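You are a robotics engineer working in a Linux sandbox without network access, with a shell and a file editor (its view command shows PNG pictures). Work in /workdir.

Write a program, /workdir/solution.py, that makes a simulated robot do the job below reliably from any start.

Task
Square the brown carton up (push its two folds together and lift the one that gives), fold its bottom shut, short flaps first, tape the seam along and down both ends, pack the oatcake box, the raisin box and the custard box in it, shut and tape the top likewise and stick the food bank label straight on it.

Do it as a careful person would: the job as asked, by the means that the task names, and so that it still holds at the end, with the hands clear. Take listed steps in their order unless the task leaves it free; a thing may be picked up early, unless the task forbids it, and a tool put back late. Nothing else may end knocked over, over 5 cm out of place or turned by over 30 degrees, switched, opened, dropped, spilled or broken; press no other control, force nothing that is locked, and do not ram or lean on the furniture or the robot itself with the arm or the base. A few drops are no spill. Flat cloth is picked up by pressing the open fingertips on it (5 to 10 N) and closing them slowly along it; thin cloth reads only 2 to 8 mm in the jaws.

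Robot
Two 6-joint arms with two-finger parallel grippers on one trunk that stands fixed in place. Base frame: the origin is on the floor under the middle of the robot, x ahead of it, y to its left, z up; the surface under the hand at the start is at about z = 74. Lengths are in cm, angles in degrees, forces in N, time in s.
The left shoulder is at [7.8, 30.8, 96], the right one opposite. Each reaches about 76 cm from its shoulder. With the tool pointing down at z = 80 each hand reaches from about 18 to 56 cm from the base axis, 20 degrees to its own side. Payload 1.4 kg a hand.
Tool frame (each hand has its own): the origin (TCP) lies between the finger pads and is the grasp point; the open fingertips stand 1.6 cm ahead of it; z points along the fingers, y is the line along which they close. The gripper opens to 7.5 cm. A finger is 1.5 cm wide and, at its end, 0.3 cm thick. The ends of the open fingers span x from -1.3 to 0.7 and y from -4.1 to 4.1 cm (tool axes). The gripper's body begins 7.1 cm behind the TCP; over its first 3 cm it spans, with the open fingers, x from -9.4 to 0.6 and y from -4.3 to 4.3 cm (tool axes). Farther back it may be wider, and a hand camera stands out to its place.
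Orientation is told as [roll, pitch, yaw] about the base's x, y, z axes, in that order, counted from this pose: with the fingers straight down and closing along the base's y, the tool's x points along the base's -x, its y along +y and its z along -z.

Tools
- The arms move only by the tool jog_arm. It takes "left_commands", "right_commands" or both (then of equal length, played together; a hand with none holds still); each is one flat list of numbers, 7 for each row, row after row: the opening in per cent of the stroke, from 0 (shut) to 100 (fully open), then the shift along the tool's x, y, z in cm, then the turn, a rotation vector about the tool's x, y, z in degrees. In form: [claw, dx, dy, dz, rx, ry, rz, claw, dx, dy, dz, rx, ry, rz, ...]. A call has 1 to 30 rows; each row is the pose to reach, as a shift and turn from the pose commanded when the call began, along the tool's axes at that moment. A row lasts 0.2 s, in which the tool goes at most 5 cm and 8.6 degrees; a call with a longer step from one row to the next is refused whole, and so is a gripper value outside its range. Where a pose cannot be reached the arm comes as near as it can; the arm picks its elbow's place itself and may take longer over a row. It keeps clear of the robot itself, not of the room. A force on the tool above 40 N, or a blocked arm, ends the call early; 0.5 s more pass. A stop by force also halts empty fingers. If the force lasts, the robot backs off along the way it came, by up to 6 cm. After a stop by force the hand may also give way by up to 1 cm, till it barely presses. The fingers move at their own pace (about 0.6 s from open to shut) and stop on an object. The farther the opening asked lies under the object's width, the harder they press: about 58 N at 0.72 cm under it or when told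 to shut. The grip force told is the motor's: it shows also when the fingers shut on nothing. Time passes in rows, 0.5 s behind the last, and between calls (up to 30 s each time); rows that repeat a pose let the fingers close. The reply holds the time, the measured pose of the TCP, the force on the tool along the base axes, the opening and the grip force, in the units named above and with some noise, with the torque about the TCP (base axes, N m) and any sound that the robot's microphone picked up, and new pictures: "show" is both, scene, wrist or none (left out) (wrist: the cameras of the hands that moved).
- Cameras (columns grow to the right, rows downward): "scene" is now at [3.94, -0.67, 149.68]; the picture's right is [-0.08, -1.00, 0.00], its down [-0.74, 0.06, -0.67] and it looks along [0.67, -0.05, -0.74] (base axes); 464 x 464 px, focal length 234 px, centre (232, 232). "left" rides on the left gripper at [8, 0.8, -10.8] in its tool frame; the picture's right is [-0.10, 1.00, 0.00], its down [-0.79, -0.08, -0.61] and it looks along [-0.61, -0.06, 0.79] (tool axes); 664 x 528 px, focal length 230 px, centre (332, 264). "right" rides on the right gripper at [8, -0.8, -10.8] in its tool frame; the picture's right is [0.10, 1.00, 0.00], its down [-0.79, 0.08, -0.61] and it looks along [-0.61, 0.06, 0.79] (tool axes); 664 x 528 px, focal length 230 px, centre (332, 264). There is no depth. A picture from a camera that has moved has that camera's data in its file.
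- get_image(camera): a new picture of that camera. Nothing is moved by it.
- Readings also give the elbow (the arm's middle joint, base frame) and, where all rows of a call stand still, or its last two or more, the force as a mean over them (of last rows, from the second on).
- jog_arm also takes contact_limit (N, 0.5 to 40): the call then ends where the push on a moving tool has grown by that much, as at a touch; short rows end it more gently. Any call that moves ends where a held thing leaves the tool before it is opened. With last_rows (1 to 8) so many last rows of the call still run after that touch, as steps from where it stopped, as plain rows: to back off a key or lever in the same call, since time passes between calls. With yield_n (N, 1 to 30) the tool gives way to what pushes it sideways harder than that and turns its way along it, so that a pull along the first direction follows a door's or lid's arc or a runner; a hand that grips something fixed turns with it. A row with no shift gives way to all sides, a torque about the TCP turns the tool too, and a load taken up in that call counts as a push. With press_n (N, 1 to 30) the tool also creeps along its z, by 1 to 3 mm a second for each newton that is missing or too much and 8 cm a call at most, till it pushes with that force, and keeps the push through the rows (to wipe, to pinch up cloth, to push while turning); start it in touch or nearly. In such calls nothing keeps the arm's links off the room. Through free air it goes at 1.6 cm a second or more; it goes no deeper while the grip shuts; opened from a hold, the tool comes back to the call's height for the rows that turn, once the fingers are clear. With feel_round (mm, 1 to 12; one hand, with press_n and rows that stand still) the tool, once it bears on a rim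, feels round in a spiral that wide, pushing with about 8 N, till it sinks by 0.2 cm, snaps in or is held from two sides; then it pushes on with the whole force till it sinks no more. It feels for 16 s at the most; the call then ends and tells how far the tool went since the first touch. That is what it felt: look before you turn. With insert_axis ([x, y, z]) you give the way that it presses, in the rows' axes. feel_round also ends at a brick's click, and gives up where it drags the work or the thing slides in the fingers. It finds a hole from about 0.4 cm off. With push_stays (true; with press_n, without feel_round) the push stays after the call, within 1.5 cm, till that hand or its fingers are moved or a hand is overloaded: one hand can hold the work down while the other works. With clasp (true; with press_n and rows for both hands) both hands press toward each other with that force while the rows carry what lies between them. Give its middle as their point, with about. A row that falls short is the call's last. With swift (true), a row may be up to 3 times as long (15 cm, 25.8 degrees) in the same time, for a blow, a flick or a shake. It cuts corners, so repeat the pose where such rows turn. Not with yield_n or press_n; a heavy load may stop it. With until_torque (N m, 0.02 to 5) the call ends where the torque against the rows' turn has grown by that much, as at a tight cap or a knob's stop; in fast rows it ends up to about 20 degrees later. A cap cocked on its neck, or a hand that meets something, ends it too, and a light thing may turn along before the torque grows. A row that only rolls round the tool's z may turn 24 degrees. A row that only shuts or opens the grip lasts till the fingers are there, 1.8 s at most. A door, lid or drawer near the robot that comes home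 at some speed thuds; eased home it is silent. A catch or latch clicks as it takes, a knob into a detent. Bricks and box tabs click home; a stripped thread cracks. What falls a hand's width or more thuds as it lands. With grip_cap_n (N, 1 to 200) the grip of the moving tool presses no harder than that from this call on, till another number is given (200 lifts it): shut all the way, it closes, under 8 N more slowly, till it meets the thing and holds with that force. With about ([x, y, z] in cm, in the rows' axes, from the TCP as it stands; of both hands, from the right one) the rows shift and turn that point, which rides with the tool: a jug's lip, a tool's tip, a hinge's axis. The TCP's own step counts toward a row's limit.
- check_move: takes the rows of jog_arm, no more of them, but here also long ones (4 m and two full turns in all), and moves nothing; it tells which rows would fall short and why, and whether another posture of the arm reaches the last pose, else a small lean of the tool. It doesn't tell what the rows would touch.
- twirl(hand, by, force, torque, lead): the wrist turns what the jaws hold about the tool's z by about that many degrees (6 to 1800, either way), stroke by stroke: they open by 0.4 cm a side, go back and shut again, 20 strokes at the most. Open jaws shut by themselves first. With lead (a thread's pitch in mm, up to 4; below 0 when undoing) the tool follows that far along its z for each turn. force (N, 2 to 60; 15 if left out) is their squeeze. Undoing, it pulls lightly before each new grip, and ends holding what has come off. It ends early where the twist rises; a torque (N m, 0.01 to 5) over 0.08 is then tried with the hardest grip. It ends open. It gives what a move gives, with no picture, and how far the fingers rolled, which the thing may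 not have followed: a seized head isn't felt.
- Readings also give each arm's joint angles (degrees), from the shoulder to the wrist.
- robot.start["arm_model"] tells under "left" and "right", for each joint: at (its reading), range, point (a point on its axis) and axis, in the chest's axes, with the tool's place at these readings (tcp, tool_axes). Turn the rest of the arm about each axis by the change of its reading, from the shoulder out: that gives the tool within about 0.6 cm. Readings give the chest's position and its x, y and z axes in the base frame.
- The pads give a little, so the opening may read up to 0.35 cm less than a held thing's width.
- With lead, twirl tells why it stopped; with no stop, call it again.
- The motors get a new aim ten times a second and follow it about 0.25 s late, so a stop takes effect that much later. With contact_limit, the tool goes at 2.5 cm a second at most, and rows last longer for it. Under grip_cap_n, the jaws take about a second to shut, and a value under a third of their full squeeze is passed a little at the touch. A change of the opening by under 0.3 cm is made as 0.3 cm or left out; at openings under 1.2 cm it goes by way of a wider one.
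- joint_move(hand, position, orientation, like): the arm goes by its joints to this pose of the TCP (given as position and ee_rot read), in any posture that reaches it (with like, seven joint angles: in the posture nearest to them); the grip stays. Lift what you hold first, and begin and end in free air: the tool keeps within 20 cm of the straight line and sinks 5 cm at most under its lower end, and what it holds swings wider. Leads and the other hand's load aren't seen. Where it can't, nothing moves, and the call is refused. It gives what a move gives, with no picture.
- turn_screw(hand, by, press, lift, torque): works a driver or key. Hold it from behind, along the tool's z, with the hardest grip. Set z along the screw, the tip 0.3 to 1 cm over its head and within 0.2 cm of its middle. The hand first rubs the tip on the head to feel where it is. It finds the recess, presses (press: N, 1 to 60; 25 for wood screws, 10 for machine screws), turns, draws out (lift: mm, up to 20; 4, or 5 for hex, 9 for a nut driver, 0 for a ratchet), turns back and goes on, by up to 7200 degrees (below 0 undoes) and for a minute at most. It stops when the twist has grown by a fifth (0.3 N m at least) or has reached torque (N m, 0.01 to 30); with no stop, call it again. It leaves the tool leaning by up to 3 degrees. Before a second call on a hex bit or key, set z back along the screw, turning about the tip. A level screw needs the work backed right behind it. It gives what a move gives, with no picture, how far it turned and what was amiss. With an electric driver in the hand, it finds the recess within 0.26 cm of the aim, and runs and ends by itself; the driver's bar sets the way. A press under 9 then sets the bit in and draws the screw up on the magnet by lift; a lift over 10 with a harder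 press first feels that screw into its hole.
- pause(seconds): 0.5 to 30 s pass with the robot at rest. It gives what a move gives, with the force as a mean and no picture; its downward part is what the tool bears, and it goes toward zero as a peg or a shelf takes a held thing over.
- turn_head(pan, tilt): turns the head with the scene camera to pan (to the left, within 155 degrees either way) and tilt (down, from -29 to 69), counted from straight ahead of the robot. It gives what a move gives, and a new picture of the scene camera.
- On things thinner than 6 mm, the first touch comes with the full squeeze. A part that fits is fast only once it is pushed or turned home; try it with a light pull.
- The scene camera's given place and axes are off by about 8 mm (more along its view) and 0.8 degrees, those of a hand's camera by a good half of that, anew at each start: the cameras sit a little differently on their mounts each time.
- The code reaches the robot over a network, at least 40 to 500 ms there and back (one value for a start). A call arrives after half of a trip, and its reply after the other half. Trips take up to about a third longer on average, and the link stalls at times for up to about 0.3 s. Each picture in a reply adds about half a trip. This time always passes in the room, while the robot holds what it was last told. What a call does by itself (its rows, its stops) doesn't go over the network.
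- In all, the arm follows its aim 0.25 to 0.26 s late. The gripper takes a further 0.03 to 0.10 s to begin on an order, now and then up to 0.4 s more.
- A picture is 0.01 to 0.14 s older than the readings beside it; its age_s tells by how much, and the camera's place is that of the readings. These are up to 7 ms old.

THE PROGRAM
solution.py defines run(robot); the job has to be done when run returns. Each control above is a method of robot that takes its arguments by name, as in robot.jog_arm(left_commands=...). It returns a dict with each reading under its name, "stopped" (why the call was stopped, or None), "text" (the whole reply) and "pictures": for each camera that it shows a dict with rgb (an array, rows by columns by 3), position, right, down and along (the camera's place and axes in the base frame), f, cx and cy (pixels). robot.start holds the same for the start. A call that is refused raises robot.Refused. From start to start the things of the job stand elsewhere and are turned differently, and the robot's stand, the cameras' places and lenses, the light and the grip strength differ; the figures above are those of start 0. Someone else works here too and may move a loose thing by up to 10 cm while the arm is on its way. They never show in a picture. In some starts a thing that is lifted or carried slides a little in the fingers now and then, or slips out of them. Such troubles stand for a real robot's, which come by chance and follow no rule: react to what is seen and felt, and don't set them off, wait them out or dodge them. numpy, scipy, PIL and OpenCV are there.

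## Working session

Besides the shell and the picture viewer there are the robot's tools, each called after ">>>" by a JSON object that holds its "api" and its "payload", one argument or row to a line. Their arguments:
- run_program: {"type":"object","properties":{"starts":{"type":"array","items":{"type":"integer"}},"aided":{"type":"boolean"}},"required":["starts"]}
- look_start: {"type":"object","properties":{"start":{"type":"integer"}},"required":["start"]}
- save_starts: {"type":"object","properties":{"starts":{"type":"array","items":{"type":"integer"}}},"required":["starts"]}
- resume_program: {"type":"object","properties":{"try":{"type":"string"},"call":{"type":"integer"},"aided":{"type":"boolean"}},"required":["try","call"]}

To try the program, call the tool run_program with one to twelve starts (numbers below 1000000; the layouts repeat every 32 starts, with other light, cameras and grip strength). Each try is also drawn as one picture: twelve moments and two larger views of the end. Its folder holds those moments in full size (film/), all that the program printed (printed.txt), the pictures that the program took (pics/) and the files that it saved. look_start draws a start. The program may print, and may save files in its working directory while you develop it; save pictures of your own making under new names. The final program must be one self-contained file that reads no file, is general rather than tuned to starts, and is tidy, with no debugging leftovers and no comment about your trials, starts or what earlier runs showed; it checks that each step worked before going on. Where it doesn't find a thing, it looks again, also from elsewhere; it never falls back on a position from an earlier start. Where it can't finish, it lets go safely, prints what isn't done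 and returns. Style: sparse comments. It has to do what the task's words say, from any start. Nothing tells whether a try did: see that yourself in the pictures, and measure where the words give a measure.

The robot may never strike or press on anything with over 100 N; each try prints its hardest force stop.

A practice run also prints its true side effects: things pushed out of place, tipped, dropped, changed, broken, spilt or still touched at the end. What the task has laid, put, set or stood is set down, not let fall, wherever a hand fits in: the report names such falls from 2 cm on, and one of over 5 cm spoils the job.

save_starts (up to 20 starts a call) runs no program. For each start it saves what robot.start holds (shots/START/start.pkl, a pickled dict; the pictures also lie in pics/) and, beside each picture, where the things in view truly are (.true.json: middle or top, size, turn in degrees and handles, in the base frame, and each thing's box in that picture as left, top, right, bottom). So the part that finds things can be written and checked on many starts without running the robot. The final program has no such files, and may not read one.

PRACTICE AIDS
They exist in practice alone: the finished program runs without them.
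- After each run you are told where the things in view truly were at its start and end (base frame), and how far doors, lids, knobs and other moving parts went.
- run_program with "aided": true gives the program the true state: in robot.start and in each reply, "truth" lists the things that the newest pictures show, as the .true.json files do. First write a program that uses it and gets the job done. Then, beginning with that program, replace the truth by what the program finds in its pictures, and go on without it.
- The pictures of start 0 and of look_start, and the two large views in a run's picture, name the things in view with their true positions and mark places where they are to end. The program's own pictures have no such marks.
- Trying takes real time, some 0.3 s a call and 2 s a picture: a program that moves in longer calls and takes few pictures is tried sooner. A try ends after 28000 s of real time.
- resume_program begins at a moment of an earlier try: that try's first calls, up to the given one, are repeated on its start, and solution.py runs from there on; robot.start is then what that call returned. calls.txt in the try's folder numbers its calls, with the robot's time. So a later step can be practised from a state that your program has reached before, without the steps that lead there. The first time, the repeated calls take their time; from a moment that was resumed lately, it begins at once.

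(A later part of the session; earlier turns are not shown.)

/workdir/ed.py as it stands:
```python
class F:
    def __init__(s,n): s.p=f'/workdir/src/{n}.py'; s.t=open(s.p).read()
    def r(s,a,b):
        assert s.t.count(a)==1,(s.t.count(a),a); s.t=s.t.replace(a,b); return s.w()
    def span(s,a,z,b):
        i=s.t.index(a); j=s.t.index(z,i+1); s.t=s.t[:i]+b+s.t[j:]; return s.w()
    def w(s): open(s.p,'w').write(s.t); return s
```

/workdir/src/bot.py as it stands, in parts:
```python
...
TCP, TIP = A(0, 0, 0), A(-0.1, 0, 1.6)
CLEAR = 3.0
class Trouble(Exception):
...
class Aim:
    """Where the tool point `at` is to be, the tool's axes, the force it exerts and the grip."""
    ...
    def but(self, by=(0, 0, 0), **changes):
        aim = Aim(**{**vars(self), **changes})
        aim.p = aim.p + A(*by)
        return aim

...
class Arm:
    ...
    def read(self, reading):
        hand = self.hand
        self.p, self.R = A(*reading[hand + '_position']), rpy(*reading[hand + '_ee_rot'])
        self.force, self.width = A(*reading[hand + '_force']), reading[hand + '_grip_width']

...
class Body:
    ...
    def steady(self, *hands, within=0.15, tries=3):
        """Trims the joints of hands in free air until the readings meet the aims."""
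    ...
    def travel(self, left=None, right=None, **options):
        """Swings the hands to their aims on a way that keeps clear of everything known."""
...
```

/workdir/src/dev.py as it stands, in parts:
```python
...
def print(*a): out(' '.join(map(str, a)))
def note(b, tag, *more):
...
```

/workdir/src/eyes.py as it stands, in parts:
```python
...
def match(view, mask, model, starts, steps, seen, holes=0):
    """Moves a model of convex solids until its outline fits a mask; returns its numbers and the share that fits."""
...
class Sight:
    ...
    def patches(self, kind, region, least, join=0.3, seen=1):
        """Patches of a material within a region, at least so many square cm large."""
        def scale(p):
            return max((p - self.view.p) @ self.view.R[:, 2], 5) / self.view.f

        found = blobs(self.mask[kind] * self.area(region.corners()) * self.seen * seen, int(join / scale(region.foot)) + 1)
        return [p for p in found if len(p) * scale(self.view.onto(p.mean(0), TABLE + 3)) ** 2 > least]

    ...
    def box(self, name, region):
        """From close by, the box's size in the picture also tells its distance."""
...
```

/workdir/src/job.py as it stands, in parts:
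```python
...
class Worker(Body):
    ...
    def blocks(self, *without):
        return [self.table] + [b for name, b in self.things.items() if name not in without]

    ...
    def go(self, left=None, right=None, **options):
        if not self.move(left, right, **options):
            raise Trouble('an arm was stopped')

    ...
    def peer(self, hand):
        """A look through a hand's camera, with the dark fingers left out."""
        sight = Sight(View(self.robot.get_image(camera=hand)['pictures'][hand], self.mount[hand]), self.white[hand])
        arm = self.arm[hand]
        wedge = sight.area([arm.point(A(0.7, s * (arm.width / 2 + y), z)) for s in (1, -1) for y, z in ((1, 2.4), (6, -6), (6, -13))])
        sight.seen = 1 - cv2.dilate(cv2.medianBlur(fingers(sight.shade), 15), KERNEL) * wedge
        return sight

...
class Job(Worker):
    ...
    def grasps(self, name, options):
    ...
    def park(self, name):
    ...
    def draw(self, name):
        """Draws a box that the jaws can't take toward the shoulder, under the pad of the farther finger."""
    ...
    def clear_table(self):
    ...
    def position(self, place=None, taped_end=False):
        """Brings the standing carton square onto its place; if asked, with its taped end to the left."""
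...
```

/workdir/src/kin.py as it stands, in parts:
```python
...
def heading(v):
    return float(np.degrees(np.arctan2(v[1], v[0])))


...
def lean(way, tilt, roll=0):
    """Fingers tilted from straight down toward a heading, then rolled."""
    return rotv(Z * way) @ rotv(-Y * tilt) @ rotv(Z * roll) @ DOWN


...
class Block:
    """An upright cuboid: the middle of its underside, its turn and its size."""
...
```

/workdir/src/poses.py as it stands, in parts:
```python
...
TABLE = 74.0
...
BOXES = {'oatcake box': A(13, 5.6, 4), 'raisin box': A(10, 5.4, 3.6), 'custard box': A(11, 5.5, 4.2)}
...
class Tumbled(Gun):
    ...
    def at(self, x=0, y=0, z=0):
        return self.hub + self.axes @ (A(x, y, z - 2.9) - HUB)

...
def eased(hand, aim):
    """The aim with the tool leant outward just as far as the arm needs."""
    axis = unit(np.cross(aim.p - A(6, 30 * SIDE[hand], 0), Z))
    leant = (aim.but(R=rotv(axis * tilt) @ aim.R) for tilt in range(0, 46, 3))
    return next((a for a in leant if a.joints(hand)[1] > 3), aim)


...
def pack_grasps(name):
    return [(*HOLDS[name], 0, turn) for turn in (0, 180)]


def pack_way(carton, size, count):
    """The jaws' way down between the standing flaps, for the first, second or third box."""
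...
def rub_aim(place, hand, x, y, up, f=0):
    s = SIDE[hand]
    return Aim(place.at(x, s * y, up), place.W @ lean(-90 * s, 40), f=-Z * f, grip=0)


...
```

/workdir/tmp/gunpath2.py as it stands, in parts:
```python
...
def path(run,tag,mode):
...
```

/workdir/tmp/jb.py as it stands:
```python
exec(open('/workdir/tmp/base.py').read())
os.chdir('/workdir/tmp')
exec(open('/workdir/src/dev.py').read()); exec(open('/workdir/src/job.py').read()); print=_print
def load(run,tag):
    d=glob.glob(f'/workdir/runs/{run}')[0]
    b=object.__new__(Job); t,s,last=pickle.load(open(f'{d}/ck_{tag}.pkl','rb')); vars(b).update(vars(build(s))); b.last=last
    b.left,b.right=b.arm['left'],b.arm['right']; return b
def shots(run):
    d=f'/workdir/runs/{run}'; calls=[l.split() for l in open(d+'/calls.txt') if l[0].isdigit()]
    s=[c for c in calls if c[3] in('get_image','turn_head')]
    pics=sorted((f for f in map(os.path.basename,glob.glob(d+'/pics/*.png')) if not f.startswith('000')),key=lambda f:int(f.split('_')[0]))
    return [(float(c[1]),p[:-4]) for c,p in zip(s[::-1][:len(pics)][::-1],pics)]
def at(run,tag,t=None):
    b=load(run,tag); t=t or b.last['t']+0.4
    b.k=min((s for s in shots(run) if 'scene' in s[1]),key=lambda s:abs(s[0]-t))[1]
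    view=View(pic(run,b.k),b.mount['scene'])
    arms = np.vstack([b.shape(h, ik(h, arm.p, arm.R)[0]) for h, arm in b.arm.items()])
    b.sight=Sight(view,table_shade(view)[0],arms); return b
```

>>> {"api": "run_program", "payload": {
  "starts": [62,30],
  "aided": true
}}

```text
start 62: the program ran to its end; ended at 141 s after 86 calls; force stops 0; side effects: none; picture: runs/146_start62/film.png
truly, at the start (base frame, cm): brown carton middle [52.0, -12.5, 74.2], turned -90.0 degrees; oatcake box middle [40.5, 19.0, 76.0], turned -124.0 degrees; brown carton inside top [47.5, -12.5, 81.8], turned -90.0 degrees; raisin box middle [53.2, 8.1, 75.8], turned -132.0 degrees; custard box middle [68.5, 13.4, 76.1], turned 50.0 degrees; food bank label middle [74.0, 0.0, 81.5], turned -90.0 degrees; brown carton front bottom flap middle [43.1, -12.5, 74.2], turned to 0.0 degrees (shut 90.0, open 0.0); brown carton back bottom flap middle [43.1, -27.5, 75.1], turned to 0.0 degrees (shut 90.0, open 0.0); brown carton left bottom flap middle [43.5, -9.0, 74.8], turned to 0.0 degrees (shut 90.0, open 0.0); brown carton back wall middle [52.0, -27.5, 75.1], turned to 178.0 degrees (shut 90.0, open 0.0); brown carton left wall middle [52.0, -9.0, 74.8], turned to 2.0 degrees (shut 90.0, open 0.0); brown carton front top flap middle [60.9, -12.5, 74.2], turned to 0.0 degrees (shut 90.0, open 0.0); brown carton left top flap middle [60.5, -9.0, 74.8], turned to 0.0 degrees (shut 90.0, open 0.0); brown carton back top flap middle [60.9, -27.5, 75.1], turned to 0.0 degrees (shut 90.0, open 0.0); red tape gun middle [58.4, -49.6, 76.9], turned 10.0 degrees
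truly, at the end (base frame, cm): raisin box middle [46.0, 43.9, 75.8], turned -91.0 degrees; custard box middle [54.9, 42.6, 76.1], turned 90.0 degrees; food bank label middle [74.0, 0.0, 81.5], turned -90.0 degrees; brown carton right bottom flap middle [43.5, -31.0, 74.4], turned to -0.0 degrees (shut 90.0, open 0.0); brown carton back bottom flap middle [43.1, -27.5, 75.1], turned to 0.0 degrees (shut 90.0, open 0.0)
truly, parts that move: brown carton front bottom flap turns from 90 (shut) to 0 (open) degrees: 0 at the start, 0 to 0 on the way, 0 at the end; brown carton back bottom flap turns from 90 (shut) to 0 (open) degrees: 0 at the start, 0 to 0 on the way, 0 at the end; brown carton left bottom flap turns from 90 (shut) to 0 (open) degrees: 0 at the start, 0 to 0 on the way, 0 at the end; brown carton back wall turns from 90 (shut) to 0 (open) degrees: 178 at the start, 178 to 178 on the way, 178 at the end; brown carton left wall turns from 90 (shut) to 0 (open) degrees: 2 at the start, 2 to 2 on the way, 2 at the end; brown carton front top flap turns from 90 (shut) to 0 (open) degrees: 0 at the start, 0 to 0 on the way, 0 at the end; brown carton left top flap turns from 90 (shut) to 0 (open) degrees: 0 at the start, 0 to 0 on the way, 0 at the end; brown carton back top flap turns from 90 (shut) to 0 (open) degrees: 0 at the start, 0 to 0 on the way, 0 at the end
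[survey t4] oat[40.8 18.7]52 rai[53.3 7.9]49 cus[68.4 13.5]53 gun[49.6 -53. ]10 fee[75.3 -0. ]0 
[survey t4] oat[40.8 18.7]51 rai[53.2 7.9]48 cus[68.3 13.4]52 gun[49.6 -53. ]10 fee[75.3 -0. ]-1 
clear_table: the oatcake box has moved
[survey t15] oat[47.3 16.8]58 rai[53.2 8. ]48 cus[68.3 13.4]53 gun[49.6 -53. ]10 fee[75.2 -0. ]0 
[box t27] oat[47.3, 16.8, 76.0] y-122 t0 5.55 Le[-0.  0.1 -0.1] lw=2
[survey t37] rai[53.2 7.9]47 cus[68.4 13.5]53 gun[49.6 -53. ]10 fee[75.3 -0. ]-0 oat[37. 41.3]88 
clear_table: a finger came down on the custard box
[survey t61] rai[53.6 8.2]44 cus[68.5 13.2]53 gun[49.5 -53.2]11 fee[75.3 -0.1]0 oat[36.9 41.4]89 
[box t77] rai[53.5, 8.3, 75.8] y-131 t0 5.35 Le[-0.1 0.2 -0.3] lw=2
[survey t90] cus[68.3 13.4]53 gun[49.5 -52.9]10 fee[75.5 -0.1]-0 oat[37. 41.3]89 rai[46.1 44.1]87 
[survey t112] cus[59. 15.9]39 gun[49.5 -53.2]11 fee[75.4 -0.2]-1 oat[36.9 41.3]89 rai[46.1 44.2]86 
[box t126] cus[59.1, 16.1, 76.1] y37 t0 5.42 Le[-0.  0.3 -0.3] lw=2
[survey t137] gun[49.5 -53. ]10 fee[75.6 -0. ]0 oat[37. 41.4]88 rai[46.3 44.1]87 cus[55.1 42.7]-88 
END clear 137.1

start 30: the program ran to its end; ended at 114 s after 68 calls; force stops 0; side effects: none; picture: runs/146_start30/film.png
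truly, at the start (base frame, cm): brown carton middle [52.0, -12.5, 74.2], turned -90.0 degrees; oatcake box middle [40.5, 19.0, 76.0], turned -124.0 degrees; brown carton inside top [47.5, -12.5, 81.8], turned -90.0 degrees; raisin box middle [53.2, 8.1, 75.8], turned -132.0 degrees; custard box middle [68.5, 13.4, 76.1], turned 50.0 degrees; food bank label middle [74.0, 0.0, 81.5], turned -90.0 degrees; brown carton left bottom flap middle [43.5, -9.0, 74.8], turned to 0.0 degrees (shut 90.0, open 0.0); brown carton front bottom flap middle [43.1, -12.5, 74.2], turned to 0.0 degrees (shut 90.0, open 0.0); brown carton back bottom flap middle [43.1, -27.5, 75.1], turned to 0.0 degrees (shut 90.0, open 0.0); brown carton left wall middle [52.0, -9.0, 74.8], turned to 2.0 degrees (shut 90.0, open 0.0); brown carton back wall middle [52.0, -27.5, 75.1], turned to 178.0 degrees (shut 90.0, open 0.0); brown carton left top flap middle [60.5, -9.0, 74.8], turned to 0.0 degrees (shut 90.0, open 0.0); brown carton front top flap middle [60.9, -12.5, 74.2], turned to 0.0 degrees (shut 90.0, open 0.0); brown carton back top flap middle [60.9, -27.5, 75.1], turned to 0.0 degrees (shut 90.0, open 0.0)
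truly, at the end (base frame, cm): custard box middle [68.2, 13.6, 76.1], turned 47.0 degrees; food bank label middle [74.0, 0.0, 81.5], turned -90.0 degrees; label feeder middle [76.6, 0.0, 77.7], turned -90.0 degrees; brown carton front bottom flap middle [43.1, -12.5, 74.2], turned to 0.0 degrees (shut 90.0, open 0.0); brown carton back top flap middle [60.9, -27.5, 75.1], turned to 0.0 degrees (shut 90.0, open 0.0); brown carton right bottom flap middle [43.5, -31.0, 74.4], turned to -0.0 degrees (shut 90.0, open 0.0); brown carton back bottom flap middle [43.1, -27.5, 75.1], turned to 0.0 degrees (shut 90.0, open 0.0); brown carton back wall middle [52.0, -27.5, 75.1], turned to 178.0 degrees (shut 90.0, open 0.0)
truly, parts that move: brown carton left bottom flap turns from 90 (shut) to 0 (open) degrees: 0 at the start, 0 to 0 on the way, 0 at the end; brown carton front bottom flap turns from 90 (shut) to 0 (open) degrees: 0 at the start, 0 to 0 on the way, 0 at the end; brown carton back bottom flap turns from 90 (shut) to 0 (open) degrees: 0 at the start, 0 to 0 on the way, 0 at the end; brown carton left wall turns from 90 (shut) to 0 (open) degrees: 2 at the start, 2 to 2 on the way, 2 at the end; brown carton back wall turns from 90 (shut) to 0 (open) degrees: 178 at the start, 178 to 178 on the way, 178 at the end; brown carton left top flap turns from 90 (shut) to 0 (open) degrees: 0 at the start, 0 to 0 on the way, 0 at the end; brown carton front top flap turns from 90 (shut) to 0 (open) degrees: 0 at the start, 0 to 0 on the way, 0 at the end; brown carton back top flap turns from 90 (shut) to 0 (open) degrees: 0 at the start, 0 to 0 on the way, 0 at the end
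[survey t4] oat[40.8 18.7]51 rai[53.2 8.2]50 cus[68.3 13.6]52 gun[49.6 -52.9]11 fee[75.1 0.1]-2 
[survey t4] oat[40.7 18.7]52 rai[53.2 8.2]50 cus[68.4 13.6]53 gun[49.6 -52.9]11 fee[75.2 0.1]-2 
[box t16] oat[40.7, 18.9, 76.0] y-125 t0 5.57 Le[0.1 -0.  0. ] lw=2
[survey t25] rai[53.2 8.2]50 cus[68.3 13.5]53 gun[49.6 -52.9]11 fee[75.1 0.1]-2 oat[36.6 41.8]89 
clear_table: a finger came down on the custard box
[survey t46] rai[53.6 8.1]50 cus[68.4 13.6]53 gun[49.6 -52.9]11 fee[75.2 0.1]-2 oat[36.6 41.9]89 
[box t60] rai[53.8, 8.0, 75.8] y-132 t0 5.35 Le[-0.  0.2 -0.3] lw=2
[survey t73] cus[68.3 13.5]52 gun[49.6 -52.9]11 fee[75.1 0.1]-1 oat[36.7 41.9]89 rai[45.8 44.3]89 
[box t87] cus[68.5, 13.5, 76.1] y50 t0 6.16 Le[0.1 -0.2 -0. ] lw=2
  ! t89 stopped in row 3 (left hand): the held thing left the tool; the commanded pose is now the measured one
clear_table: an arm was stopped
[survey t102] gun[49.7 -52.8]11 fee[75.1 0.1]-1 oat[36.7 41.9]89 rai[45.8 44.2]89 cus[68.1 13.8]51 
clear_table: the custard box has moved
TROUBLE clear the custard box has moved 110.8
END clear 110.8
```

```bash
cd /workdir && grep unmoved runs/146_start30/full.txt | cut -c1-150; python3 - <<'E'
from ed import F
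F('job').r("for side in (0, 8, -8, 16, -16)]","for side in (0, 8, -8)]")
E
cat > tmp/t30.py <<'E'
exec(open('/workdir/tmp/jb.py').read())
b=load('146_start30','begin')
options = [(shift, pitch, side, turn) for turn in (0, 180) for shift in (0, 2, -2) for pitch in range(-50, 51, 10) for side in (0, 8, -8)]
print(b.grasps('custard box',options)[:5])
for d in sorted(glob.glob('/workdir/runs/14[0-4]_start*')):
    try: b=load(os.path.basename(d),'begin')
    except: continue
    print(os.path.basename(d),[b.grasps(n,options)[:1] for n in BOXES])
E
python3 tmp/t30.py
```

```text
[unmoved t9] oat[40.5, 19.0, 76.0] y-124 t0 [-0.1 0.3] 3.50 Le[0.2 0. 0.2] lw=2
[unmoved t33] cus[68.5, 13.4, 76.1] y50 t0 [0.3 -0. ] -2.00 Le[-0. -0.3 0.5] lw=2
[unmoved t54] rai[53.8, 8.0, 75.8] y-132 t0 [0.1 -0.1] -1.00 Le[0. -0.2 0.2] lw=2
[unmoved t79] cus[68.5, 13.4, 76.1] y50 t0 [0.5 0.2] -0.50 Le[-0. -0.4 0.2] lw=2
[unmoved t108] cus[68.2, 13.6, 76.1] y47 t0 [0.9 -0.5] -15.20 Le[0.1 -0.5 0.3] lw=2
[]
142_start12 [[(0, 0, 0, 180)], [(0, 0, 0, 0)], [(0, 0, 0, 0)]]
142_start16 [[(0, 0, 0, 0)], [(0, 0, 0, 0)], [(0, -30, 0, 0)]]
142_start18 [[(0, 0, 0, 0)], [(0, 0, 0, 0)], [(2, 10, 0, 0)]]
142_start19 [[(0, 0, 0, 0)], [(0, 0, 0, 0)], [(0, 0, 0, 180)]]
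142_start23 [[(0, 0, 0, 0)], [(0, 0, 0, 0)], [(0, 0, -8, 0)]]
142_start24 [[(0, 0, 0, 0)], [(0, 0, 0, 0)], [(0, 0, 0, 0)]]
142_start27 [[(0, 0, 0, 0)], [(0, 0, 0, 0)], [(0, -20, 0, 0)]]
142_start28 [[(0, 0, 0, 0)], [(0, 0, 0, 0)], [(0, 0, 0, 180)]]
142_start3 [[(0, 0, 0, 0)], [(0, 0, 0, 0)], [(0, 20, 0, 180)]]
142_start31 [[(0, -10, 0, 0)], [(2, -20, -8, 0)], [(0, -40, 0, 0)]]
142_start5 [[(0, 0, 0, 0)], [(0, 10, 0, 180)], [(0, 0, 0, 0)]]
142_start6 [[(0, 0, 0, 0)], [(0, 0, 0, 0)], [(0, -10, 0, 0)]]
144_start18 [[(0, 0, 0, 0)], [(0, 0, 0, 0)], [(2, 10, 0, 180)]]
144_start23 [[(0, 0, 0, 0)], [(0, 0, 0, 0)], [(0, 0, -8, 0)]]
144_start24 [[(0, 0, 0, 0)], [(0, 0, 0, 0)], [(0, 0, 0, 0)]]
144_start31 [[(0, -10, 0, 0)], [], [(0, -40, 0, 0)]]
144_start33 [[(0, 0, 0, 0)], [(0, 10, 0, 0)], [(0, -50, 0, 0)]]
144_start39 [[(0, 0, 0, 0)], [(0, 0, 0, 0)], [(0, 0, 0, 180)]]
144_start43 [[(0, 0, 0, 0)], [(0, -10, 0, 0)], [(0, 0, 0, 0)]]
144_start47 [[(0, 0, 0, 0)], [(0, 10, 0, 180)], [(0, -20, 0, 0)]]
144_start5 [[(0, 0, 0, 0)], [(0, 10, 0, 180)], [(0, 0, 0, 0)]]
144_start54 [[(0, 0, 0, 180)], [(0, 0, 0, 0)], [(0, 0, 0, 180)]]
144_start61 [[(0, 0, 0, 0)], [(0, 0, 0, 0)], [(0, 0, 0, 0)]]
144_start62 [[(0, 0, 0, 0)], [(0, 0, 0, 180)], []]
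```

```bash
cd /workdir && python3 - <<'E'
import glob,re
seen=set()
for f in sorted(glob.glob('runs/1[1-4]*/full.txt')):
    L=open(f).read().split('\n'); stage='start'; tg=0; what=''
    for i,l in enumerate(L):
        if l.startswith('=='): stage=l.split()[1]
        m=re.match(r'\[(box|gun|pinched|pinch) t(\d+)\] (\S{3})',l)
        if m: tg=int(m[2]); what=m[1]+' '+m[3]
        if 'held thing left' in l:
            t=int(re.search(r't(\d+)',l)[1]); nxt=[x for x in L[i+1:i+4] if re.match(r'\w+: ',x)]
            if nxt and (f.split('_')[1],t) not in seen: seen.add((f.split('_')[1],t)); print(f.split('/')[1],'after',stage,what,'+',t-tg,'t',t,nxt[0][:40])
E
```

```text
119_start17 after long1 gun 2.1 + 8 t 432 tape_end: an arm was stopped on its way
119_start17 after tape3 gun 2.1 + 42 t 1196 tape_end: an arm was stopped on its way
119_start2 after tape4 pinch rig + 2 t 1155 stick_label: the label is not in the han
119_start22 after tape1 gun 2.1 + 10 t 1081 tape_end: an arm was stopped on its way
119_start26 after upright box oat + 1 t 1019 pack: an arm was stopped
119_start9 after begin box oat + 3 t 46 clear_table: an arm was stopped on its w
119_start9 after upright box oat + 3 t 722 pack: an arm was stopped on its way
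124_start12 after start gun 2.2 + 52 t 519 tape_end: an arm was stopped on its way
127_start11 after tape3 gun 2.1 + 8 t 1092 tape_end: an arm was stopped on its way
127_start15 after long1 gun 2.1 + 7 t 382 tape_end: an arm was stopped on its way
127_start16 after pack2 box cus + 3 t 740 pack: an arm was stopped on its wayTraceback (most recent call last):
  File "<stdin>", line 10, in <module>
TypeError: 'NoneType' object is not subscriptable
```

```bash
cd /workdir && cat src/eyes.py
```

```text
# ---------------------------------------------------------------- vision

PLATE_EDGES = 16.35, -8.2, 44.1, 85
KERNEL = np.ones((5, 5), np.uint8)


class View:
    """A picture with its camera."""

    def __init__(self, picture, mount=(0, 0, 0, 0, 0, 0)):
        self.picture, self.rgb = picture, np.asarray(picture['rgb'], np.float32)
        R = Rot.from_matrix(np.column_stack([picture[k] for k in ('right', 'down', 'along')])).as_matrix()
        self.R, self.p = R @ rotv(mount[3:]), A(*picture['position']) + R @ A(*mount[:3])
        self.f, self.centre = picture['f'], A(picture['cx'], picture['cy']) - 0.5

    def pixels(self, points):
        q = (np.asarray(points) - self.p) @ self.R
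        return self.centre + self.f * q[..., :2] / np.maximum(q[..., 2:], 0.5)

    def rays(self, pixels):
        d = (np.asarray(pixels) - self.centre) / self.f
        return np.concatenate([d, np.ones_like(d[..., :1])], -1) @ self.R.T

    def onto(self, pixels, z):
        """Where the rays through these pixels meet a level."""
        d = self.rays(pixels)
        return self.p + d * (z - self.p[2]) / np.minimum(d[..., 2:], -0.01)


def sample(image, pixels):
    grid = np.float32(pixels).reshape(len(pixels), -1, 2)
    return cv2.remap(image, grid, None, cv2.INTER_LINEAR, borderMode=cv2.BORDER_REPLICATE).reshape(pixels.shape[:-1] + image.shape[2:])


def grid(xs, ys, z):
    return np.stack(np.meshgrid(xs, ys, [z], indexing='ij'), -1)[:, :, 0]


def fit_mount(picture, edges, crossing, reaches, spread):
    """How a camera sits off its given pose, from points on known edges, each with its ways outward and along."""
    points, outward, along = np.array(edges).transpose(1, 0, 2)
    mount, camera = np.zeros(6), {**picture, 'rgb': 0}
    for reach in reaches:
        pixels = View(camera, mount).pixels(points[:, None] + outward[:, None] * np.linspace(-reach, reach, 81)[:, None])
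        k, good = crossing(pixels)

        def misfit(m):
            view = View(camera, m)
            normal = np.cross(view.rays(pixels[np.arange(len(k)), k]), along)
            off = (((points - view.p) * normal).sum(1) / np.linalg.norm(normal, axis=1))[good]
            return np.r_[off / (1 + np.abs(off) * 4) ** 0.5 / 0.55, m / spread]

        mount = least_squares(misfit, mount).x
    return mount


def find_mount(picture):
    """The scene camera's mount, from the edges of the robot's own dark base plate."""
    def crossing(pixels):
        grey = sample(View(picture).rgb.mean(2), pixels)
        dark, light = np.median(grey[:, :15], 1), np.percentile(grey[:, -25:], 60, 1)
        k = (grey > (dark + light)[:, None] / 2).argmax(1)
        return k, (light > dark * 1.5) & (dark < np.median(dark) * 1.4) & (k > 5)

    front, back, side, level = PLATE_EDGES
    edges = [(A(front, y, level), X, Y) for y in np.arange(-38, 39, 1.5)]
    edges += [(A(back, s * y, level), -X, Y) for y in np.arange(14, 39, 1.0) for s in (1, -1)]
    edges += [(A(x, s * side, level), Y * s, X) for x in np.r_[-6.5:0:0.4, 13.8:15.3:0.3] for s in (1, -1)]
    return fit_mount(picture, edges, crossing, (3.5, 1.6, 1.2), A(0.5, 0.5, 1.2, 0.6, 0.6, 0.6))


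def table_shade(view):
    """The table's own colour as it drifts across the picture, and on the whole."""
    h, w = view.rgb.shape[:2]
    pixels = view.pixels(grid(np.arange(22, 78, 1.5), np.arange(-70, 46, 1.5), TABLE)).reshape(-1, 2)
    pixels = pixels[((pixels > 0) & (pixels < (w - 1, h - 1))).all(1)]
    colour = np.log(sample(cv2.blur(view.rgb, (3, 3)), pixels) + 1)
    low, high = pixels.min(0), pixels.max(0)

    def terms(p):
        u, v = np.moveaxis((np.clip(p, low, high) - low) / (high - low) - 0.5, -1, 0)
        return np.stack([u * 0 + 1, u, v, u * u, u * v, v * v], -1)

    white = np.median(colour[colour[:, 2] >= np.percentile(colour[:, 2], 60)], 0)
    colour -= white
    k, M = np.zeros((6, 3)), terms(pixels)
    for limit in (0.2, 0.12, 0.07, 0.05):
        off = colour - M @ k
        good = (np.abs(off.mean(1)) < limit * 1.5) & (np.ptp(off, axis=1) < limit * 0.7)
        k = np.linalg.solve(M[good].T @ M[good] + np.diag([0.1, 0.3, 0.3, 0.6, 0.6, 0.6]), M[good].T @ colour[good])
    return np.exp(white + terms(np.stack(np.meshgrid(np.arange(w), np.arange(h)), -1)) @ k), np.exp(white + colour[good].mean(0))


def ramp(v, low, high):
    return np.clip((v - low) / (high - low), 0, 1)


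def colours(shade):
    """How much each pixel looks like each of the job's materials, from 0 to 1."""
    r, g, b = np.moveaxis(shade, -1, 0)
    total = r + g + b + 0.25
    red, yellow = (r - g) / total, (g - b) / total
    warm = ramp(red + yellow, 0.02, 0.115) * ramp(yellow - 0.25 * red, -0.01, 0.015)
    raisin = ramp(yellow - red, 0.04, 0.1) * ramp(yellow, 0.04, 0.09)
    return {'oatcake box': ramp(-red - yellow, 0.03, 0.11) * ramp(-yellow, 0.01, 0.04),
            'raisin box': raisin,
            'custard box': ramp(red, 0.02, 0.07) * ramp(-yellow - 0.1 * red, -0.005, 0.012),
            'red': ramp(red - yellow, 0.07, 0.16) * ramp(yellow + 0.12 * red, -0.005, 0.012),
            'card': warm * (1 - raisin),
            'warmth': red + yellow,
            'light': r + g + b,
            'dark': ramp(total, 3, 1.4) * ramp(red + yellow, 0.04, 0.02),
            'table': ramp(total, 2.5, 2.9) * ramp(np.abs(red) + np.abs(yellow), 0.04, 0.025) * ramp(red, -0.02, -0.008)}


def blobs(mask, join=1):
    """The pixels of each patch in a mask, largest first."""
    solid = np.uint8(mask > 0.5)
    count, labels = cv2.connectedComponents(cv2.dilate(solid, np.ones((join, join), np.uint8)))
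    return sorted((np.argwhere((labels == i) & (solid > 0))[:, ::-1] for i in range(1, count)), key=len, reverse=True)


def fingers(shade):
    return np.uint8((shade.max(2) < 0.5) & (np.abs(colours(shade)['warmth'] - 0.01) < 0.075))


def find_hand_mount(picture, white, arm):
    """How a hand's camera sits off its given place, from the tips of the open fingers."""
    view = View(picture)
    dark = cv2.medianBlur(fingers(cv2.blur(view.rgb, (3, 3)) / np.float32(white)), 5)
    tips, found = [arm.point(A(0.15, s * 4, 1.6)) for s in (1, -1)], []
    for u, v in np.int32(view.pixels(tips)):
        pixels = max(blobs(dark[v - 22:v + 45, u - 30:u + 30]), key=len, default=np.zeros((1, 2)))
        found.append(pixels[pixels[:, 1] < pixels[:, 1].min() + 3].mean(0) + (u - 30, v - 22))
    fit = least_squares(lambda m: np.r_[(View(picture, (*m, 0, 0, 0)).pixels(tips) - found).ravel(), m * 2], np.zeros(3))
    return np.r_[fit.x * (fit.cost < 25), 0, 0, 0]


def paint(shape, outlines, zoom=1, holes=0):
    """Fills the hulls of some sets of pixels; the last ones may be holes."""
    canvas = np.zeros(shape[:2], np.uint8)
    for i, pixels in enumerate(outlines):
        points = np.int32(np.clip((np.asarray(pixels) + 0.5) * zoom - 0.5, -9e3, 9e3) * 16)
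        cv2.fillConvexPoly(canvas, cv2.convexHull(points), int(i < len(outlines) - holes), shift=4)
    return canvas


def match(view, mask, model, starts, steps, seen, holes=0):
    """Moves a model of convex solids until its outline fits a mask; returns its numbers and the share that fits."""
    pixels = np.vstack([view.pixels(solid) for start in starts for solid in model(*start)])
    margin = max(np.ptp(pixels, axis=0).max() * 0.3, 8)
    low = np.int32(np.clip(pixels.min(0) - margin, 0, A(*mask.shape[::-1]) - 2))
    high = np.int32(np.maximum(pixels.max(0) + margin, low + 2))
    window = np.s_[low[1]:high[1], low[0]:high[0]]
    zoom = int(np.clip(380 / (high - low).max(), 1, 6))
    gain = (2 * mask[window] - 1) * seen[window]
    gain = cv2.resize(cv2.GaussianBlur(np.float32(gain), (0, 0), 0.9), None, fx=zoom, fy=zoom)

    def cover(numbers):
        return paint(gain.shape, [view.pixels(solid) - low for solid in model(*numbers)], zoom, holes)

    def score(numbers):
        canvas = cover(numbers)
        return cv2.mean(gain, canvas)[0] * cv2.countNonZero(canvas)

    def climb(numbers, sizes):
        best = score(numbers)
        for size in sizes:
            for _ in range(12):
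                moves = [numbers + s * size * step for step in np.diag(steps) for s in (1, -1)]
                moves += [(a + b) - numbers for a, b in combinations(sorted(moves, key=score)[-3:], 2)]
                top, move = max(((score(m), m) for m in moves), key=lambda m: m[0])
                if top <= best:
                    break
                best, numbers = top, move
        return best, numbers

    rough = sorted((A(*start) for start in starts), key=score)[-3:]
    numbers = climb(max((climb(start, (1, 0.5)) for start in rough), key=lambda m: m[0])[1], (0.25, 0.12, 0.06))[1]
    inside, patch = cover(numbers) > 0, gain > 0
    return numbers, (inside & patch).sum() / max((inside & (gain < 0) | patch).sum(), 1)


def filled(mask, pixels):
    """A patch with its print and its holes filled in."""
    hull = paint(mask.shape, [pixels])
    return np.maximum(mask * cv2.dilate(hull, np.ones((3, 3), np.uint8)), cv2.erode(hull, np.ones((3, 3), np.uint8)))


def cuboid(size):
    return lambda x, y, yaw: [Block((x, y, TABLE), yaw, size - A(0.5, 0.5, 0)).corners()]


def drum(gun, radius, levels):
    return [gun.at(HUB[0] + radius * cos(a), HUB[1] + radius * sin(a), z) for a in range(0, 360, 30) for z in levels]


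def handle(gun):
    return [gun.at(*corner) for corner in product((-5.8, 6.6), (-1.05, 1.05), (1.6, 4.2))]


def red_parts(x, y, yaw):
    gun = Gun((x, y, TABLE), yaw)
    return [drum(gun, 3.7, [5.6]), handle(gun)]


def gun_parts(gun, eye):
    """The handle, the roll, the tape on its way to the roller, and what the pale side plate hides of them."""
    plate = (5.3, -1.6), (5, 1.4), (6.5, 4.1), (15.7, 4), (23, -2.7), (22.7, -4)
    return [handle(gun), drum(gun, 5.5, (0.6, 5.3)), [gun.at(x, y, z) for x, y in ((17.1, 6.1), (24.3, -3), (22.8, -4.4)) for z in (0.6, 5.3)],
            [gun.at(x, y, 0.2) for x, y in (plate[:1] if gun.faces(eye) else plate)]]


def feeder_parts(x, y, yaw):
    """The feeder's body, and the white part of the label on it."""
    label = Block((x, y, TABLE), yaw, LABEL)
    return [Block(label.at(2.6), yaw, FEEDER).corners(), Block(label.at(-1.1, 0, 7.5), yaw, (9.2, 7.6, 0)).corners()]


def tube_parts(x, y, yaw, angle):
    tube, angle = Block((x, y, TABLE), yaw, TUBE), max(angle, 15)
    return [[tube.at(u, v - up * cos(angle), up * sin(angle) + 0.4 * (up > 0)) for u in (-12.3, 12.3) for v in (-11.1, 11.1) for up in (0, 15.2)]]


class Form:
    """A state of the carton: its size, and a model of its outline with the numbers to try."""

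    def __init__(self, size, model=None, turns=range(-90, 90, 15), more=((),)):
        self.size, self.model, self.turns, self.more = size, model or cuboid(size), turns, more


def standing(hinge, short=90, near=90, far=90):
    """The carton on end, with its upper flaps folded by so many degrees."""
    def parts(x, y, yaw):
        body = Block((x, y, TABLE), wrap(yaw, 180), (2 * WIDE - 0.1, 2 * LONG - 0.1, hinge + 0.2))
        flaps = [[body.at(s * (WIDE - r * sin(a)), v, hinge + r * cos(a)) for v in (-11, 11) for r in (0, FLAP)] for s, a in ((1, far), (-1, near))]
        flaps += [[body.at(u, s * (LONG - r * sin(short)), hinge + r * cos(short)) for u in (-7.5, 7.5) for r in (0, 7)] for s in (1, -1)]
        return [body.corners(), *flaps]

    return Form(A(2 * WIDE + 0.4, 2 * LONG + 0.4, hinge + max(FLAP * cos(min(near, far)), 0.3)), parts)


def limp_parts(x, y, yaw, skew):
    """The carton on end with all its flaps out, when nothing holds it square."""
    body = Block((x, y, TABLE), yaw, TUBE)
    return [[corner(body, skew, u, v) + Z * z for u in (1, -1) for v in (1, -1) for z in (0, UPTURNED + FLAP - 0.2)]]


FLAT_FORM, LYING_FORM = Form(FLAT, cuboid(FLAT - (0.1, 0.4, 0.3))), Form(LYING, turns=range(-45, 46, 15))
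TUBE_FORM = Form(TUBE, tube_parts, range(-30, 31, 15), [(a,) for a in (30, 60, 90)])
LIMP_FORM = Form(standing(UPTURNED, 0, 0, 0).size, limp_parts, more=[(0,), (20,), (-20,)])


def unfolded(carton, form):
    """The outline that a flat or opened carton has when flat, and how far its wall stands up."""
    return (carton, 0) if form is FLAT_FORM else (Block(carton.at(0, -7.6), carton.yaw, FLAT), carton.angle)


class Sight:
    """What one picture shows of the job's things; the finders give None for what they can't make out."""

    def __init__(self, view, white, arms=()):
        self.view, self.shade = view, view.rgb / np.float32(white)
        self.mask = colours(self.shade)
        self.seen = np.ones(view.rgb.shape[:2], np.uint8)
        for *centre, radius in arms:
            depth = (A(*centre) - view.p) @ view.R[:, 2]
            if depth > radius:
                cv2.circle(self.seen, tuple(map(int, view.pixels(A(*centre)))), int(view.f * (radius + 0.7) / depth + 1), 0, -1)

    def area(self, points):
        return paint(self.seen.shape, [self.view.pixels(points)])

    def share(self, kind, points):
        return sample(self.mask[kind], self.view.pixels(np.array(points)))

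    def patches(self, kind, region, least, join=0.3, seen=1):
        """Patches of a material within a region, at least so many square cm large."""
        def scale(p):
            return max((p - self.view.p) @ self.view.R[:, 2], 5) / self.view.f

        found = blobs(self.mask[kind] * self.area(region.corners()) * self.seen * seen, int(join / scale(region.foot)) + 1)
        return [p for p in found if len(p) * scale(self.view.onto(p.mean(0), TABLE + 3)) ** 2 > least]

    def table(self):
        """The table's front and left edge."""
        xs, ys = np.arange(45, 15, -0.25), np.arange(38, 75, 0.25)
        front = cv2.blur(self.share('table', grid(xs, np.arange(-55, 44, 0.25), TABLE)), (48, 3))
        edge = xs[np.argmin(front.max(1) > 0.8)] + 0.6
        side = self.share('table', grid(np.arange(edge + 3, edge + 45), ys, TABLE))
        return edge, ys[np.argmin(side.mean(0) > 0.35)] - 0.3

    def box(self, name, region):
        """From close by, the box's size in the picture also tells its distance."""
        def model(x, y, yaw, nearer):
            return [Block((x, y, TABLE) + unit(ray) * nearer, yaw, BOXES[name] - A(1, 1, 0) * (0.2 if close else 0.5)).corners()]

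        for pixels in self.patches(name, region, 10, 2)[:2]:
            middle = self.view.onto(pixels.mean(0), TABLE + 2.5)
            ray = self.view.p - middle
            close = norm(ray) < 25
            starts = [(*(middle - unit(ray) * back)[:2], yaw, 0) for yaw in range(0, 180, 15) for back in (0, 2.5, 5)[:1 + 2 * close]]
            numbers, fit = match(self.view, filled(self.mask[name], pixels), model, starts, (0.6, 0.6, 8, close), self.seen)
            if fit > 0.7:
                return Block((*model(*numbers)[0].mean(0)[:2], TABLE), wrap(numbers[2], 180), BOXES[name])
        return None

    def gun(self, region):
        patches = self.patches('red', region, 5)[:3]
        places = [self.view.onto(p.mean(0), TABLE + 4.5) for p in patches]
        starts = [(*a[:2], heading(b - a) - 12) for a, b in permutations(places, 2)]
        starts += [(*(a - rotv(Z * yaw) @ X * 6)[:2], yaw) for a in places for yaw in range(-180, 180, 20)]
        if starts:
            mask = self.mask['red'] * cv2.dilate(paint(self.seen.shape, patches), KERNEL)
            (x, y, yaw), fit = match(self.view, mask, red_parts, starts, (1, 1, 5), self.seen)
            if fit > 0.65:
                return Gun((x, y, TABLE), wrap(yaw))
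        return None

    def tumbled_gun(self, region, carton):
        """The gun after a fall, by its whole outline and by where it shows red."""
        def fitted(lie):
            def model(x, y, yaw):
                return gun_parts(Tumbled((x, y, TABLE), yaw, lie), self.view.p)

            x, y, _ = self.view.onto(pixels.mean(0), Tumbled(Z * TABLE, 0, lie).hub[2])
            starts = list(product(x + A(-2.5, 0, 2.5), y + A(-2.5, 0, 2.5), range(0, 360, 12)))
            (x, y, yaw), fit = match(self.view, mask, model, starts, (1, 1, 5), seen, 1)
            gun = Tumbled((x, y, TABLE), wrap(yaw), lie)
            parts = handle(gun), drum(gun, 3.7, [5.6 if gun.faces(self.view.p) else 0.6]), model(x, y, yaw)[-1]
            due = paint(seen.shape, [self.view.pixels(part) for part in parts], holes=1)
            gun.fit = fit + (due & red).sum() / max((due | red).sum(), 1) / 2
            return gun

        seen = self.seen * (1 - cv2.dilate(self.area(carton.corners()), KERNEL))
        self.mask['gun'] = np.maximum(self.mask['red'], self.mask['card'])
        for pixels in self.patches('gun', region, 30, 9, seen)[:2]:
            near = cv2.dilate(paint(seen.shape, [pixels]), KERNEL) * seen
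            mask, red = self.mask['gun'] * near, (self.mask['red'] > 0.5) & near
            gun = max(map(fitted, Tumbled.LIES), key=lambda gun: gun.fit)
            if gun.fit > 0.8:
                return gun
        return None

    def label(self, region):
        """The label on its feeder."""
        seen = self.seen * (self.mask['card'] < 0.5)
        for pixels in self.patches('dark', region, 50, 0.8)[:3]:
            x, y, _ = self.view.onto(pixels.mean(0), TABLE + 4)
            starts = [(x - 2, y, a) for a in range(-60, 61, 15)]
            mask = self.mask['dark'] * cv2.dilate(paint(seen.shape, [pixels]), KERNEL)
            (x, y, yaw), fit = match(self.view, mask, feeder_parts, starts, (1, 1, 8), seen, 1)
            white = self.area(feeder_parts(x, y, yaw)[1])
            if fit > 0.6 and cv2.mean(seen, white)[0] > 0.7 and cv2.mean(mask, white * seen)[0] < 0.4:
                return Block((x, y, TABLE), yaw, LABEL)
        return None

    def label_again(self, label, R):
        """The label's place as seen from close by, set right across the fingers of a hand with the axes R."""
        def model(*by):
            return [part + R[:, :2] @ by for part in feeder_parts(*label.foot[:2], label.yaw)]

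        by, fit = match(self.view, self.mask['dark'], model, [(0, 0)], (1, 1), self.seen * (self.mask['card'] < 0.5), 1)
        return Block(label.foot + R[:, :2] @ by * 0.8, label.yaw, LABEL) if fit > 0.5 else None

    def card(self, region, gun, form, guess=None):
        """The carton in a given form, with how well that fits; what the gun's roll covers is left out."""
        seen = self.seen * (1 - self.area(drum(gun, 6.2, (0, 5.8)))) if gun else self.seen
        patches = self.patches('card', region, 60, 0.3, seen)
        if not patches:
            return None
        x, y, _ = guess.foot if guess else self.view.onto(patches[0].mean(0), TABLE + form.size[2] / 2)
        near = self.area(Block((x, y, TABLE), 0, (46, 54, form.size[2])).corners())
        mask = cv2.morphologyEx(self.mask['card'] * near, cv2.MORPH_CLOSE, KERNEL)
        places = [(x, y, guess.yaw)] if guess else [(x + u, y + v, yaw) for yaw in form.turns for u, v in ((-2, 0), (1, 0), (0, 4), (0, -4))]
        starts = [(*place, *more) for place in places for more in form.more]
        numbers = match(self.view, mask, form.model, starts, (1.5, 1.5, 6, 6)[:len(starts[0])], seen)[0]
        outline = paint(seen.shape, [self.view.pixels(part) for part in form.model(*numbers)])
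        patch = np.zeros_like(seen)
        patch[tuple(patches[0].T[::-1])] = 1
        agreed = outline * np.maximum(cv2.dilate(np.uint8(mask > 0.5), KERNEL[:3, :3]), cv2.erode(outline, KERNEL, iterations=2))
        carton = Block((*numbers[:2], TABLE), wrap(numbers[2], 180), form.size)
        carton.angle, carton.fit = numbers[-1], (agreed * seen).sum() / max((np.maximum(patch, outline) * seen).sum(), 1)
        return carton

    def open_above(self, carton):
        """Whether the carton's dim inside shows at its top rather than at its near side."""
        x, _, z = carton.size
        faces = [[[carton.at(*point) for point in ((t * x / 2, y, z), (-x / 2, y, z * (1 + t) / 2))] for t in (-0.5, 0, 0.5)] for y in range(-7, 8)]
        top, near = np.median(self.share('light', faces), (0, 1))
        return top < near

    def near_flap(self, carton, hinge):
        """How far the near flap is folded, from how much it hides of the gap between the short ones."""
        angles = range(-10, 46, 5)
        edge = [[carton.at(FLAP * sin(a) - WIDE, y, hinge + FLAP * cos(a)) for y in (-1.5, 0, 1.5)] for a in angles]
        light = np.median(self.share('light', edge) * (self.share('card', edge) > 0.5), 1)
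        return angles[np.argmin([*(light[1:] > 0.7 * light[0]), False])]

    def tape(self, points, bare):
        """Which points look browner than the bare card does."""
        return self.share('warmth', points) > max(np.median(self.share('warmth', bare)), 0.08) * 1.24

    def taped(self, carton, height, side):
        """The share of one half of the seam that has tape on both its sides."""
        def strip(*xs):
            return [[carton.at(x, side * y, height) for x in xs] for y in np.arange(0.3, 10.1, 0.5)]

        return np.all([self.tape(strip(0.8 * s, 1.1 * s, 1.4 * s), strip(-5.5, 5.5)).any(1) for s in (1, -1)], 0).mean()

    def tape_down(self, carton, hinge):
        """How far the tape reaches down the right end wall."""
        def strip(*xs):
            return [[carton.at(x, -LONG, hinge + z) for x in xs] for z in np.arange(1, -6, -0.2)]

        return (self.tape(strip(*np.arange(-6, 6, 0.2)), strip(-5.5, 5.5)[15:]).sum(1) * 0.2 > 3).sum() * 0.2

    def along_seam(self, carton, hinge):
        """A view from the carton's left end, set right by the carton's own edges."""
        def crossing(pixels):
            card = sample(self.mask['card'], pixels)
            inner, outer = (cv2.blur(np.float32(v), (7, 1)) for v in (card, (1 - card) * sample(self.seen, pixels)))
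            step = inner[:, :-8] * outer[:, 8:]
            return (step - np.abs(np.arange(-36, 37)) / 150).argmax(1) + 4, step.max(1) > 0.6

        ways = carton.W.T
        edges = [(carton.at(s * WIDE, y, hinge + 0.1), ways[0] * s, ways[1]) for y in np.arange(-6, 11, 0.5) for s in (1, -1)]
        edges += [(carton.at(s * WIDE, LONG, hinge - z), ways[0] * s, ways[2]) for z in np.arange(0.5, 9, 0.4) for s in (1, -1)]
        edges += [(carton.at(s * x, -LONG, hinge + 0.2), ways[2], ways[0]) for x in np.arange(4, 7.1, 0.3) for s in (1, -1)]
        return View(self.view.picture, fit_mount(self.view.picture, edges, crossing, (3.5, 3, 2, 2), A(4, 4, 4, 20, 20, 20)))

    def roller(self, carton, hinge, y):
        """The middle of the roller as it hangs beyond the carton's right end, from the tape that runs round it."""
        view, xs, zs = self.along_seam(carton, hinge), np.arange(-8, 8, 0.15), np.arange(-1, 8, 0.15)
        warmth = sample(self.mask['warmth'], view.pixels([[carton.at(x, y + 0.7, hinge + z) for z in zs] for x in xs]))
        end = np.pad(np.ones((32, 10), np.float32), ((6, 6), (4, 0)))
        score = cv2.matchTemplate(np.float32(warmth), end / end.sum() - (1 - end) / (1 - end).sum(), cv2.TM_CCORR)
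        i, k = np.unravel_index(score.argmax(), score.shape)
        if score.max() < 0.04:
            return None
        return carton.at(xs[i + 21] - self.seam(view, carton, hinge, y + 0.7) / 2, y, hinge + zs[k + 4] + 0.7)

    def seam(self, view, carton, hinge, beyond):
        """How far aside the dark line of the seam heads, by the time it is beyond the right end."""
        xs = np.arange(-2.6, 2.7, 0.1)
        lines = [[carton.at(x * (LONG - y) / (LONG - beyond), y, hinge + 0.2) for y in np.arange(-10, -3.9, 0.25)] for x in xs]
        light = sample(self.mask['light'], view.pixels(lines)).mean(1)
        dip = 1 - light[6:-6] / np.minimum(light[:-12], light[12:])
        return xs[dip.argmax() + 6] * (dip.max() > 0.06)

    def label_end(self, guess, side):
        """The free end of the held label, against the card below it; the hand is on the given side."""
        xs, ys = np.arange(-6, 6, 0.15), np.arange(-4, 4, 0.15)
        paper = 1 - self.share('card', [[guess.at(x, side * y) for y in ys] for x in xs])
        k = np.argmax(paper.sum(0) * 0.15 > 4.5)
        run = paper[:, k + 2:k + 6].mean(1) if 0 < k < len(ys) - 9 else xs * 0
        if not 6 < run.sum() * 0.15 < 9.5:
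            return None
        middle = xs @ run / run.sum() - 0.5
        rows = np.abs(xs - middle) < 3.1
        slope, y = np.polyfit(xs[rows] - middle, side * (ys[k + 8] - paper[rows, :k + 8].sum(1) * 0.15), 1)
        return Block(guess.at(middle, y), guess.yaw + heading((1, slope)), LABEL)

    def stuck_label(self, carton, place):
        def model(x, y, yaw):
            return [Block((x, y, place.foot[2]), yaw, (LABEL[1], LABEL[0], 0)).corners()]

        top = self.area(Block(place.foot, place.yaw, (2 * WIDE - 1, 2 * LONG - 1.6, 0)).corners())
        (x, y, yaw), fit = match(self.view, 1 - self.mask['card'], model, [(*place.foot[:2], place.yaw)], (0.6, 0.6, 4), top)
        return Block((x, y, place.foot[2]), yaw, LABEL) if fit > 0.65 else None
```

```bash
cd /workdir && python3 - <<'E'
from ed import F
j=F('job')
j.span('''    def pack(self, name):''','''        aims = pack_way(carton, BOXES[name], len(self.packed))''','''    def put_in(self, name):
        options = pack_grasps(name)
        for _ in range(4):
            carton = self.position()
            if self.grasps(name, options):
                break
            if not self.park(name):
                self.draw(name)
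        else:
            raise Trouble(f'no hold on the {name}')
''')
j.span('''        note(self, 'pack', name)
        if not self.peer('left')''','''    # ------------------------------------------------------------ label''','''        note(self, 'pack', name)

    def inside(self, name):
        carton = self.things['carton']
        self.travel(pack_way(carton, BOXES[name], len(self.packed))[0])
        return bool(self.peer('left').patches(name, Block(carton.foot, carton.yaw, (15, 22, 8)), 8, 2))

    def pack(self, name):
        if name in self.things or not self.inside(name):  # a box that slipped may have landed inside
            self.put_in(name)
            if not self.inside(name):
                raise Trouble(f'the {name} is not in the carton')
        self.packed.append(name)

''')
j.span('''        top = eased('left', Aim(box.at(z=box.size[2]) + back''','''    def clear_table(self):''','''        top = eased('left', Aim(box.at(z=box.size[2]) + back * 0.3, lean(heading(-back), 15, -90), TIP + Y * 3.9, grip=100))
        place = Block(box.foot + back * 10, box.yaw, box.size)
        if place.foot[0] < self.edge + 7 or place.foot[1] > self.side - 7:
            raise Trouble(f'no hold on the {name}')
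        self.travel(top.but(back * 2 + Z * 6))
        self.go(top.but(Z * 1.5))
        self.steady('left')
        end = top.but(back * 10)
        self.go([top, top.but(f=-Z * 4), end.but(f=back * 2 - Z * 4), end, end.but(Z * 6)], step=1)
        self.things[name] = place

''')
j.r("hover, goal = (Block","hover, place = (Block").r("        place = goal\n","")
j.t=j.t.replace("rub_aim(goal, other","rub_aim(place, other"); j.w()
b=F('bot')
b.r('''    def blocks(self):
        return [Block((60, 0, 64), 0, (90, 200, 10))]
''','''    def blocks(self, *without):
        return [self.table] + [b for name, b in self.things.items() if name not in without]
''')
b.r('''self.arm['left'], self.arm['right']
''','''self.arm['left'], self.arm['right']
        self.table, self.things = Block((65, -10, TABLE - 10), 0, (90, 150, 10)), {}
''')
b.r("CLEAR = 3.0\n","TABLE, CLEAR = 74.0, 3.0\n")
F('poses').r("TABLE = 74.0\n","")
j.r('''        self.table = Block((65, -10, TABLE - 10), 0, (90, 150, 10))
        self.things, self.packed, self.missed, self.put_down = {}, [], [], None
''','''        self.packed, self.missed, self.put_down = [], [], None
''')
j.r('''    def blocks(self, *without):
        return [self.table] + [b for name, b in self.things.items() if name not in without]

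''','')
E
cat tmp/base.py | head -20; ls runs/144_start18 runs/144_start18/film; ls *.md notes* 2>/dev/null; grep -rn "2\.6, 0)" src_bak*/job.py | head -3; ls -d src_bak*
```

```text
import sys
exec(''.join(open(f'/workdir/src/{f}.py').read() for f in ['kin','bot','poses','eyes']))
np.set_printoptions(precision=1, suppress=True, linewidth=200)
import json,glob,pickle,os
from PIL import Image
def pic(run,name):
    f=sorted(glob.glob(f'/workdir/runs/{run}*/pics/{name}*.png'))[0] if not str(run).startswith('shots') else f'/workdir/{run}/pics/000_{name}.png'
    d=json.load(open(f[:-4]+'.json')); d['rgb']=np.array(Image.open(f).convert('RGB')); return d
def save(ims,cols=2,f='/workdir/tmp/m.png'):
    ims=[np.uint8(np.clip(i if i.ndim==3 else np.dstack([i*255]*3),0,255)) for i in ims]
    h=max(i.shape[0] for i in ims); w=max(i.shape[1] for i in ims); M=np.zeros((h*((len(ims)+cols-1)//cols),w*cols,3),np.uint8)
    for k,i in enumerate(ims): M[k//cols*h:k//cols*h+i.shape[0],k%cols*w:k%cols*w+i.shape[1]]=i
    Image.fromarray(M).save(f)
runs/144_start18:
calls.txt
ck_begin.pkl
ck_clear.pkl
ck_label.pkl
ck_long1.pkl
ck_long2.pkl
ck_pack1.pkl
ck_pack2.pkl
ck_pack3.pkl
ck_room.pkl
ck_short1.pkl
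ck_short2.pkl
ck_smooth.pkl
ck_square.pkl
ck_stow.pkl
ck_tape1.pkl
ck_tape2.pkl
ck_tape3.pkl
ck_tape4.pkl
ck_topple.pkl
ck_upend.pkl
ck_upright.pkl
film
film.png
full.txt
pics
printed.txt
solution.py

runs/144_start18/film:
00_0s.png
01_236s.png
02_461s.png
03_601s.png
04_775s.png
05_843s.png
06_939s.png
07_1001s.png
08_1111s.png
09_1168s.png
10_1209s.png
11_1212s.png
src_bak108/job.py:802:        hover, goal = (Block(carton.at(x, s * y, UPRIGHT + 0.2), carton.yaw, LABEL) for x, y in ((-2.5, 5), (2.6, 0)))
src_bak123/job.py:857:        hover, goal = (Block(carton.at(x, s * y, UPRIGHT + 0.2), carton.yaw, LABEL) for x, y in ((-2.5, 5), (2.6, 0)))
src_bak130/job.py:869:        hover, goal = (Block(carton.at(x, s * y, UPRIGHT + 0.2), carton.yaw, LABEL) for x, y in ((-2.5, 5), (2.6, 0)))
src_bak1
src_bak108
src_bak123
src_bak130
src_bak141
src_bak143
src_bak2
src_bak3
```

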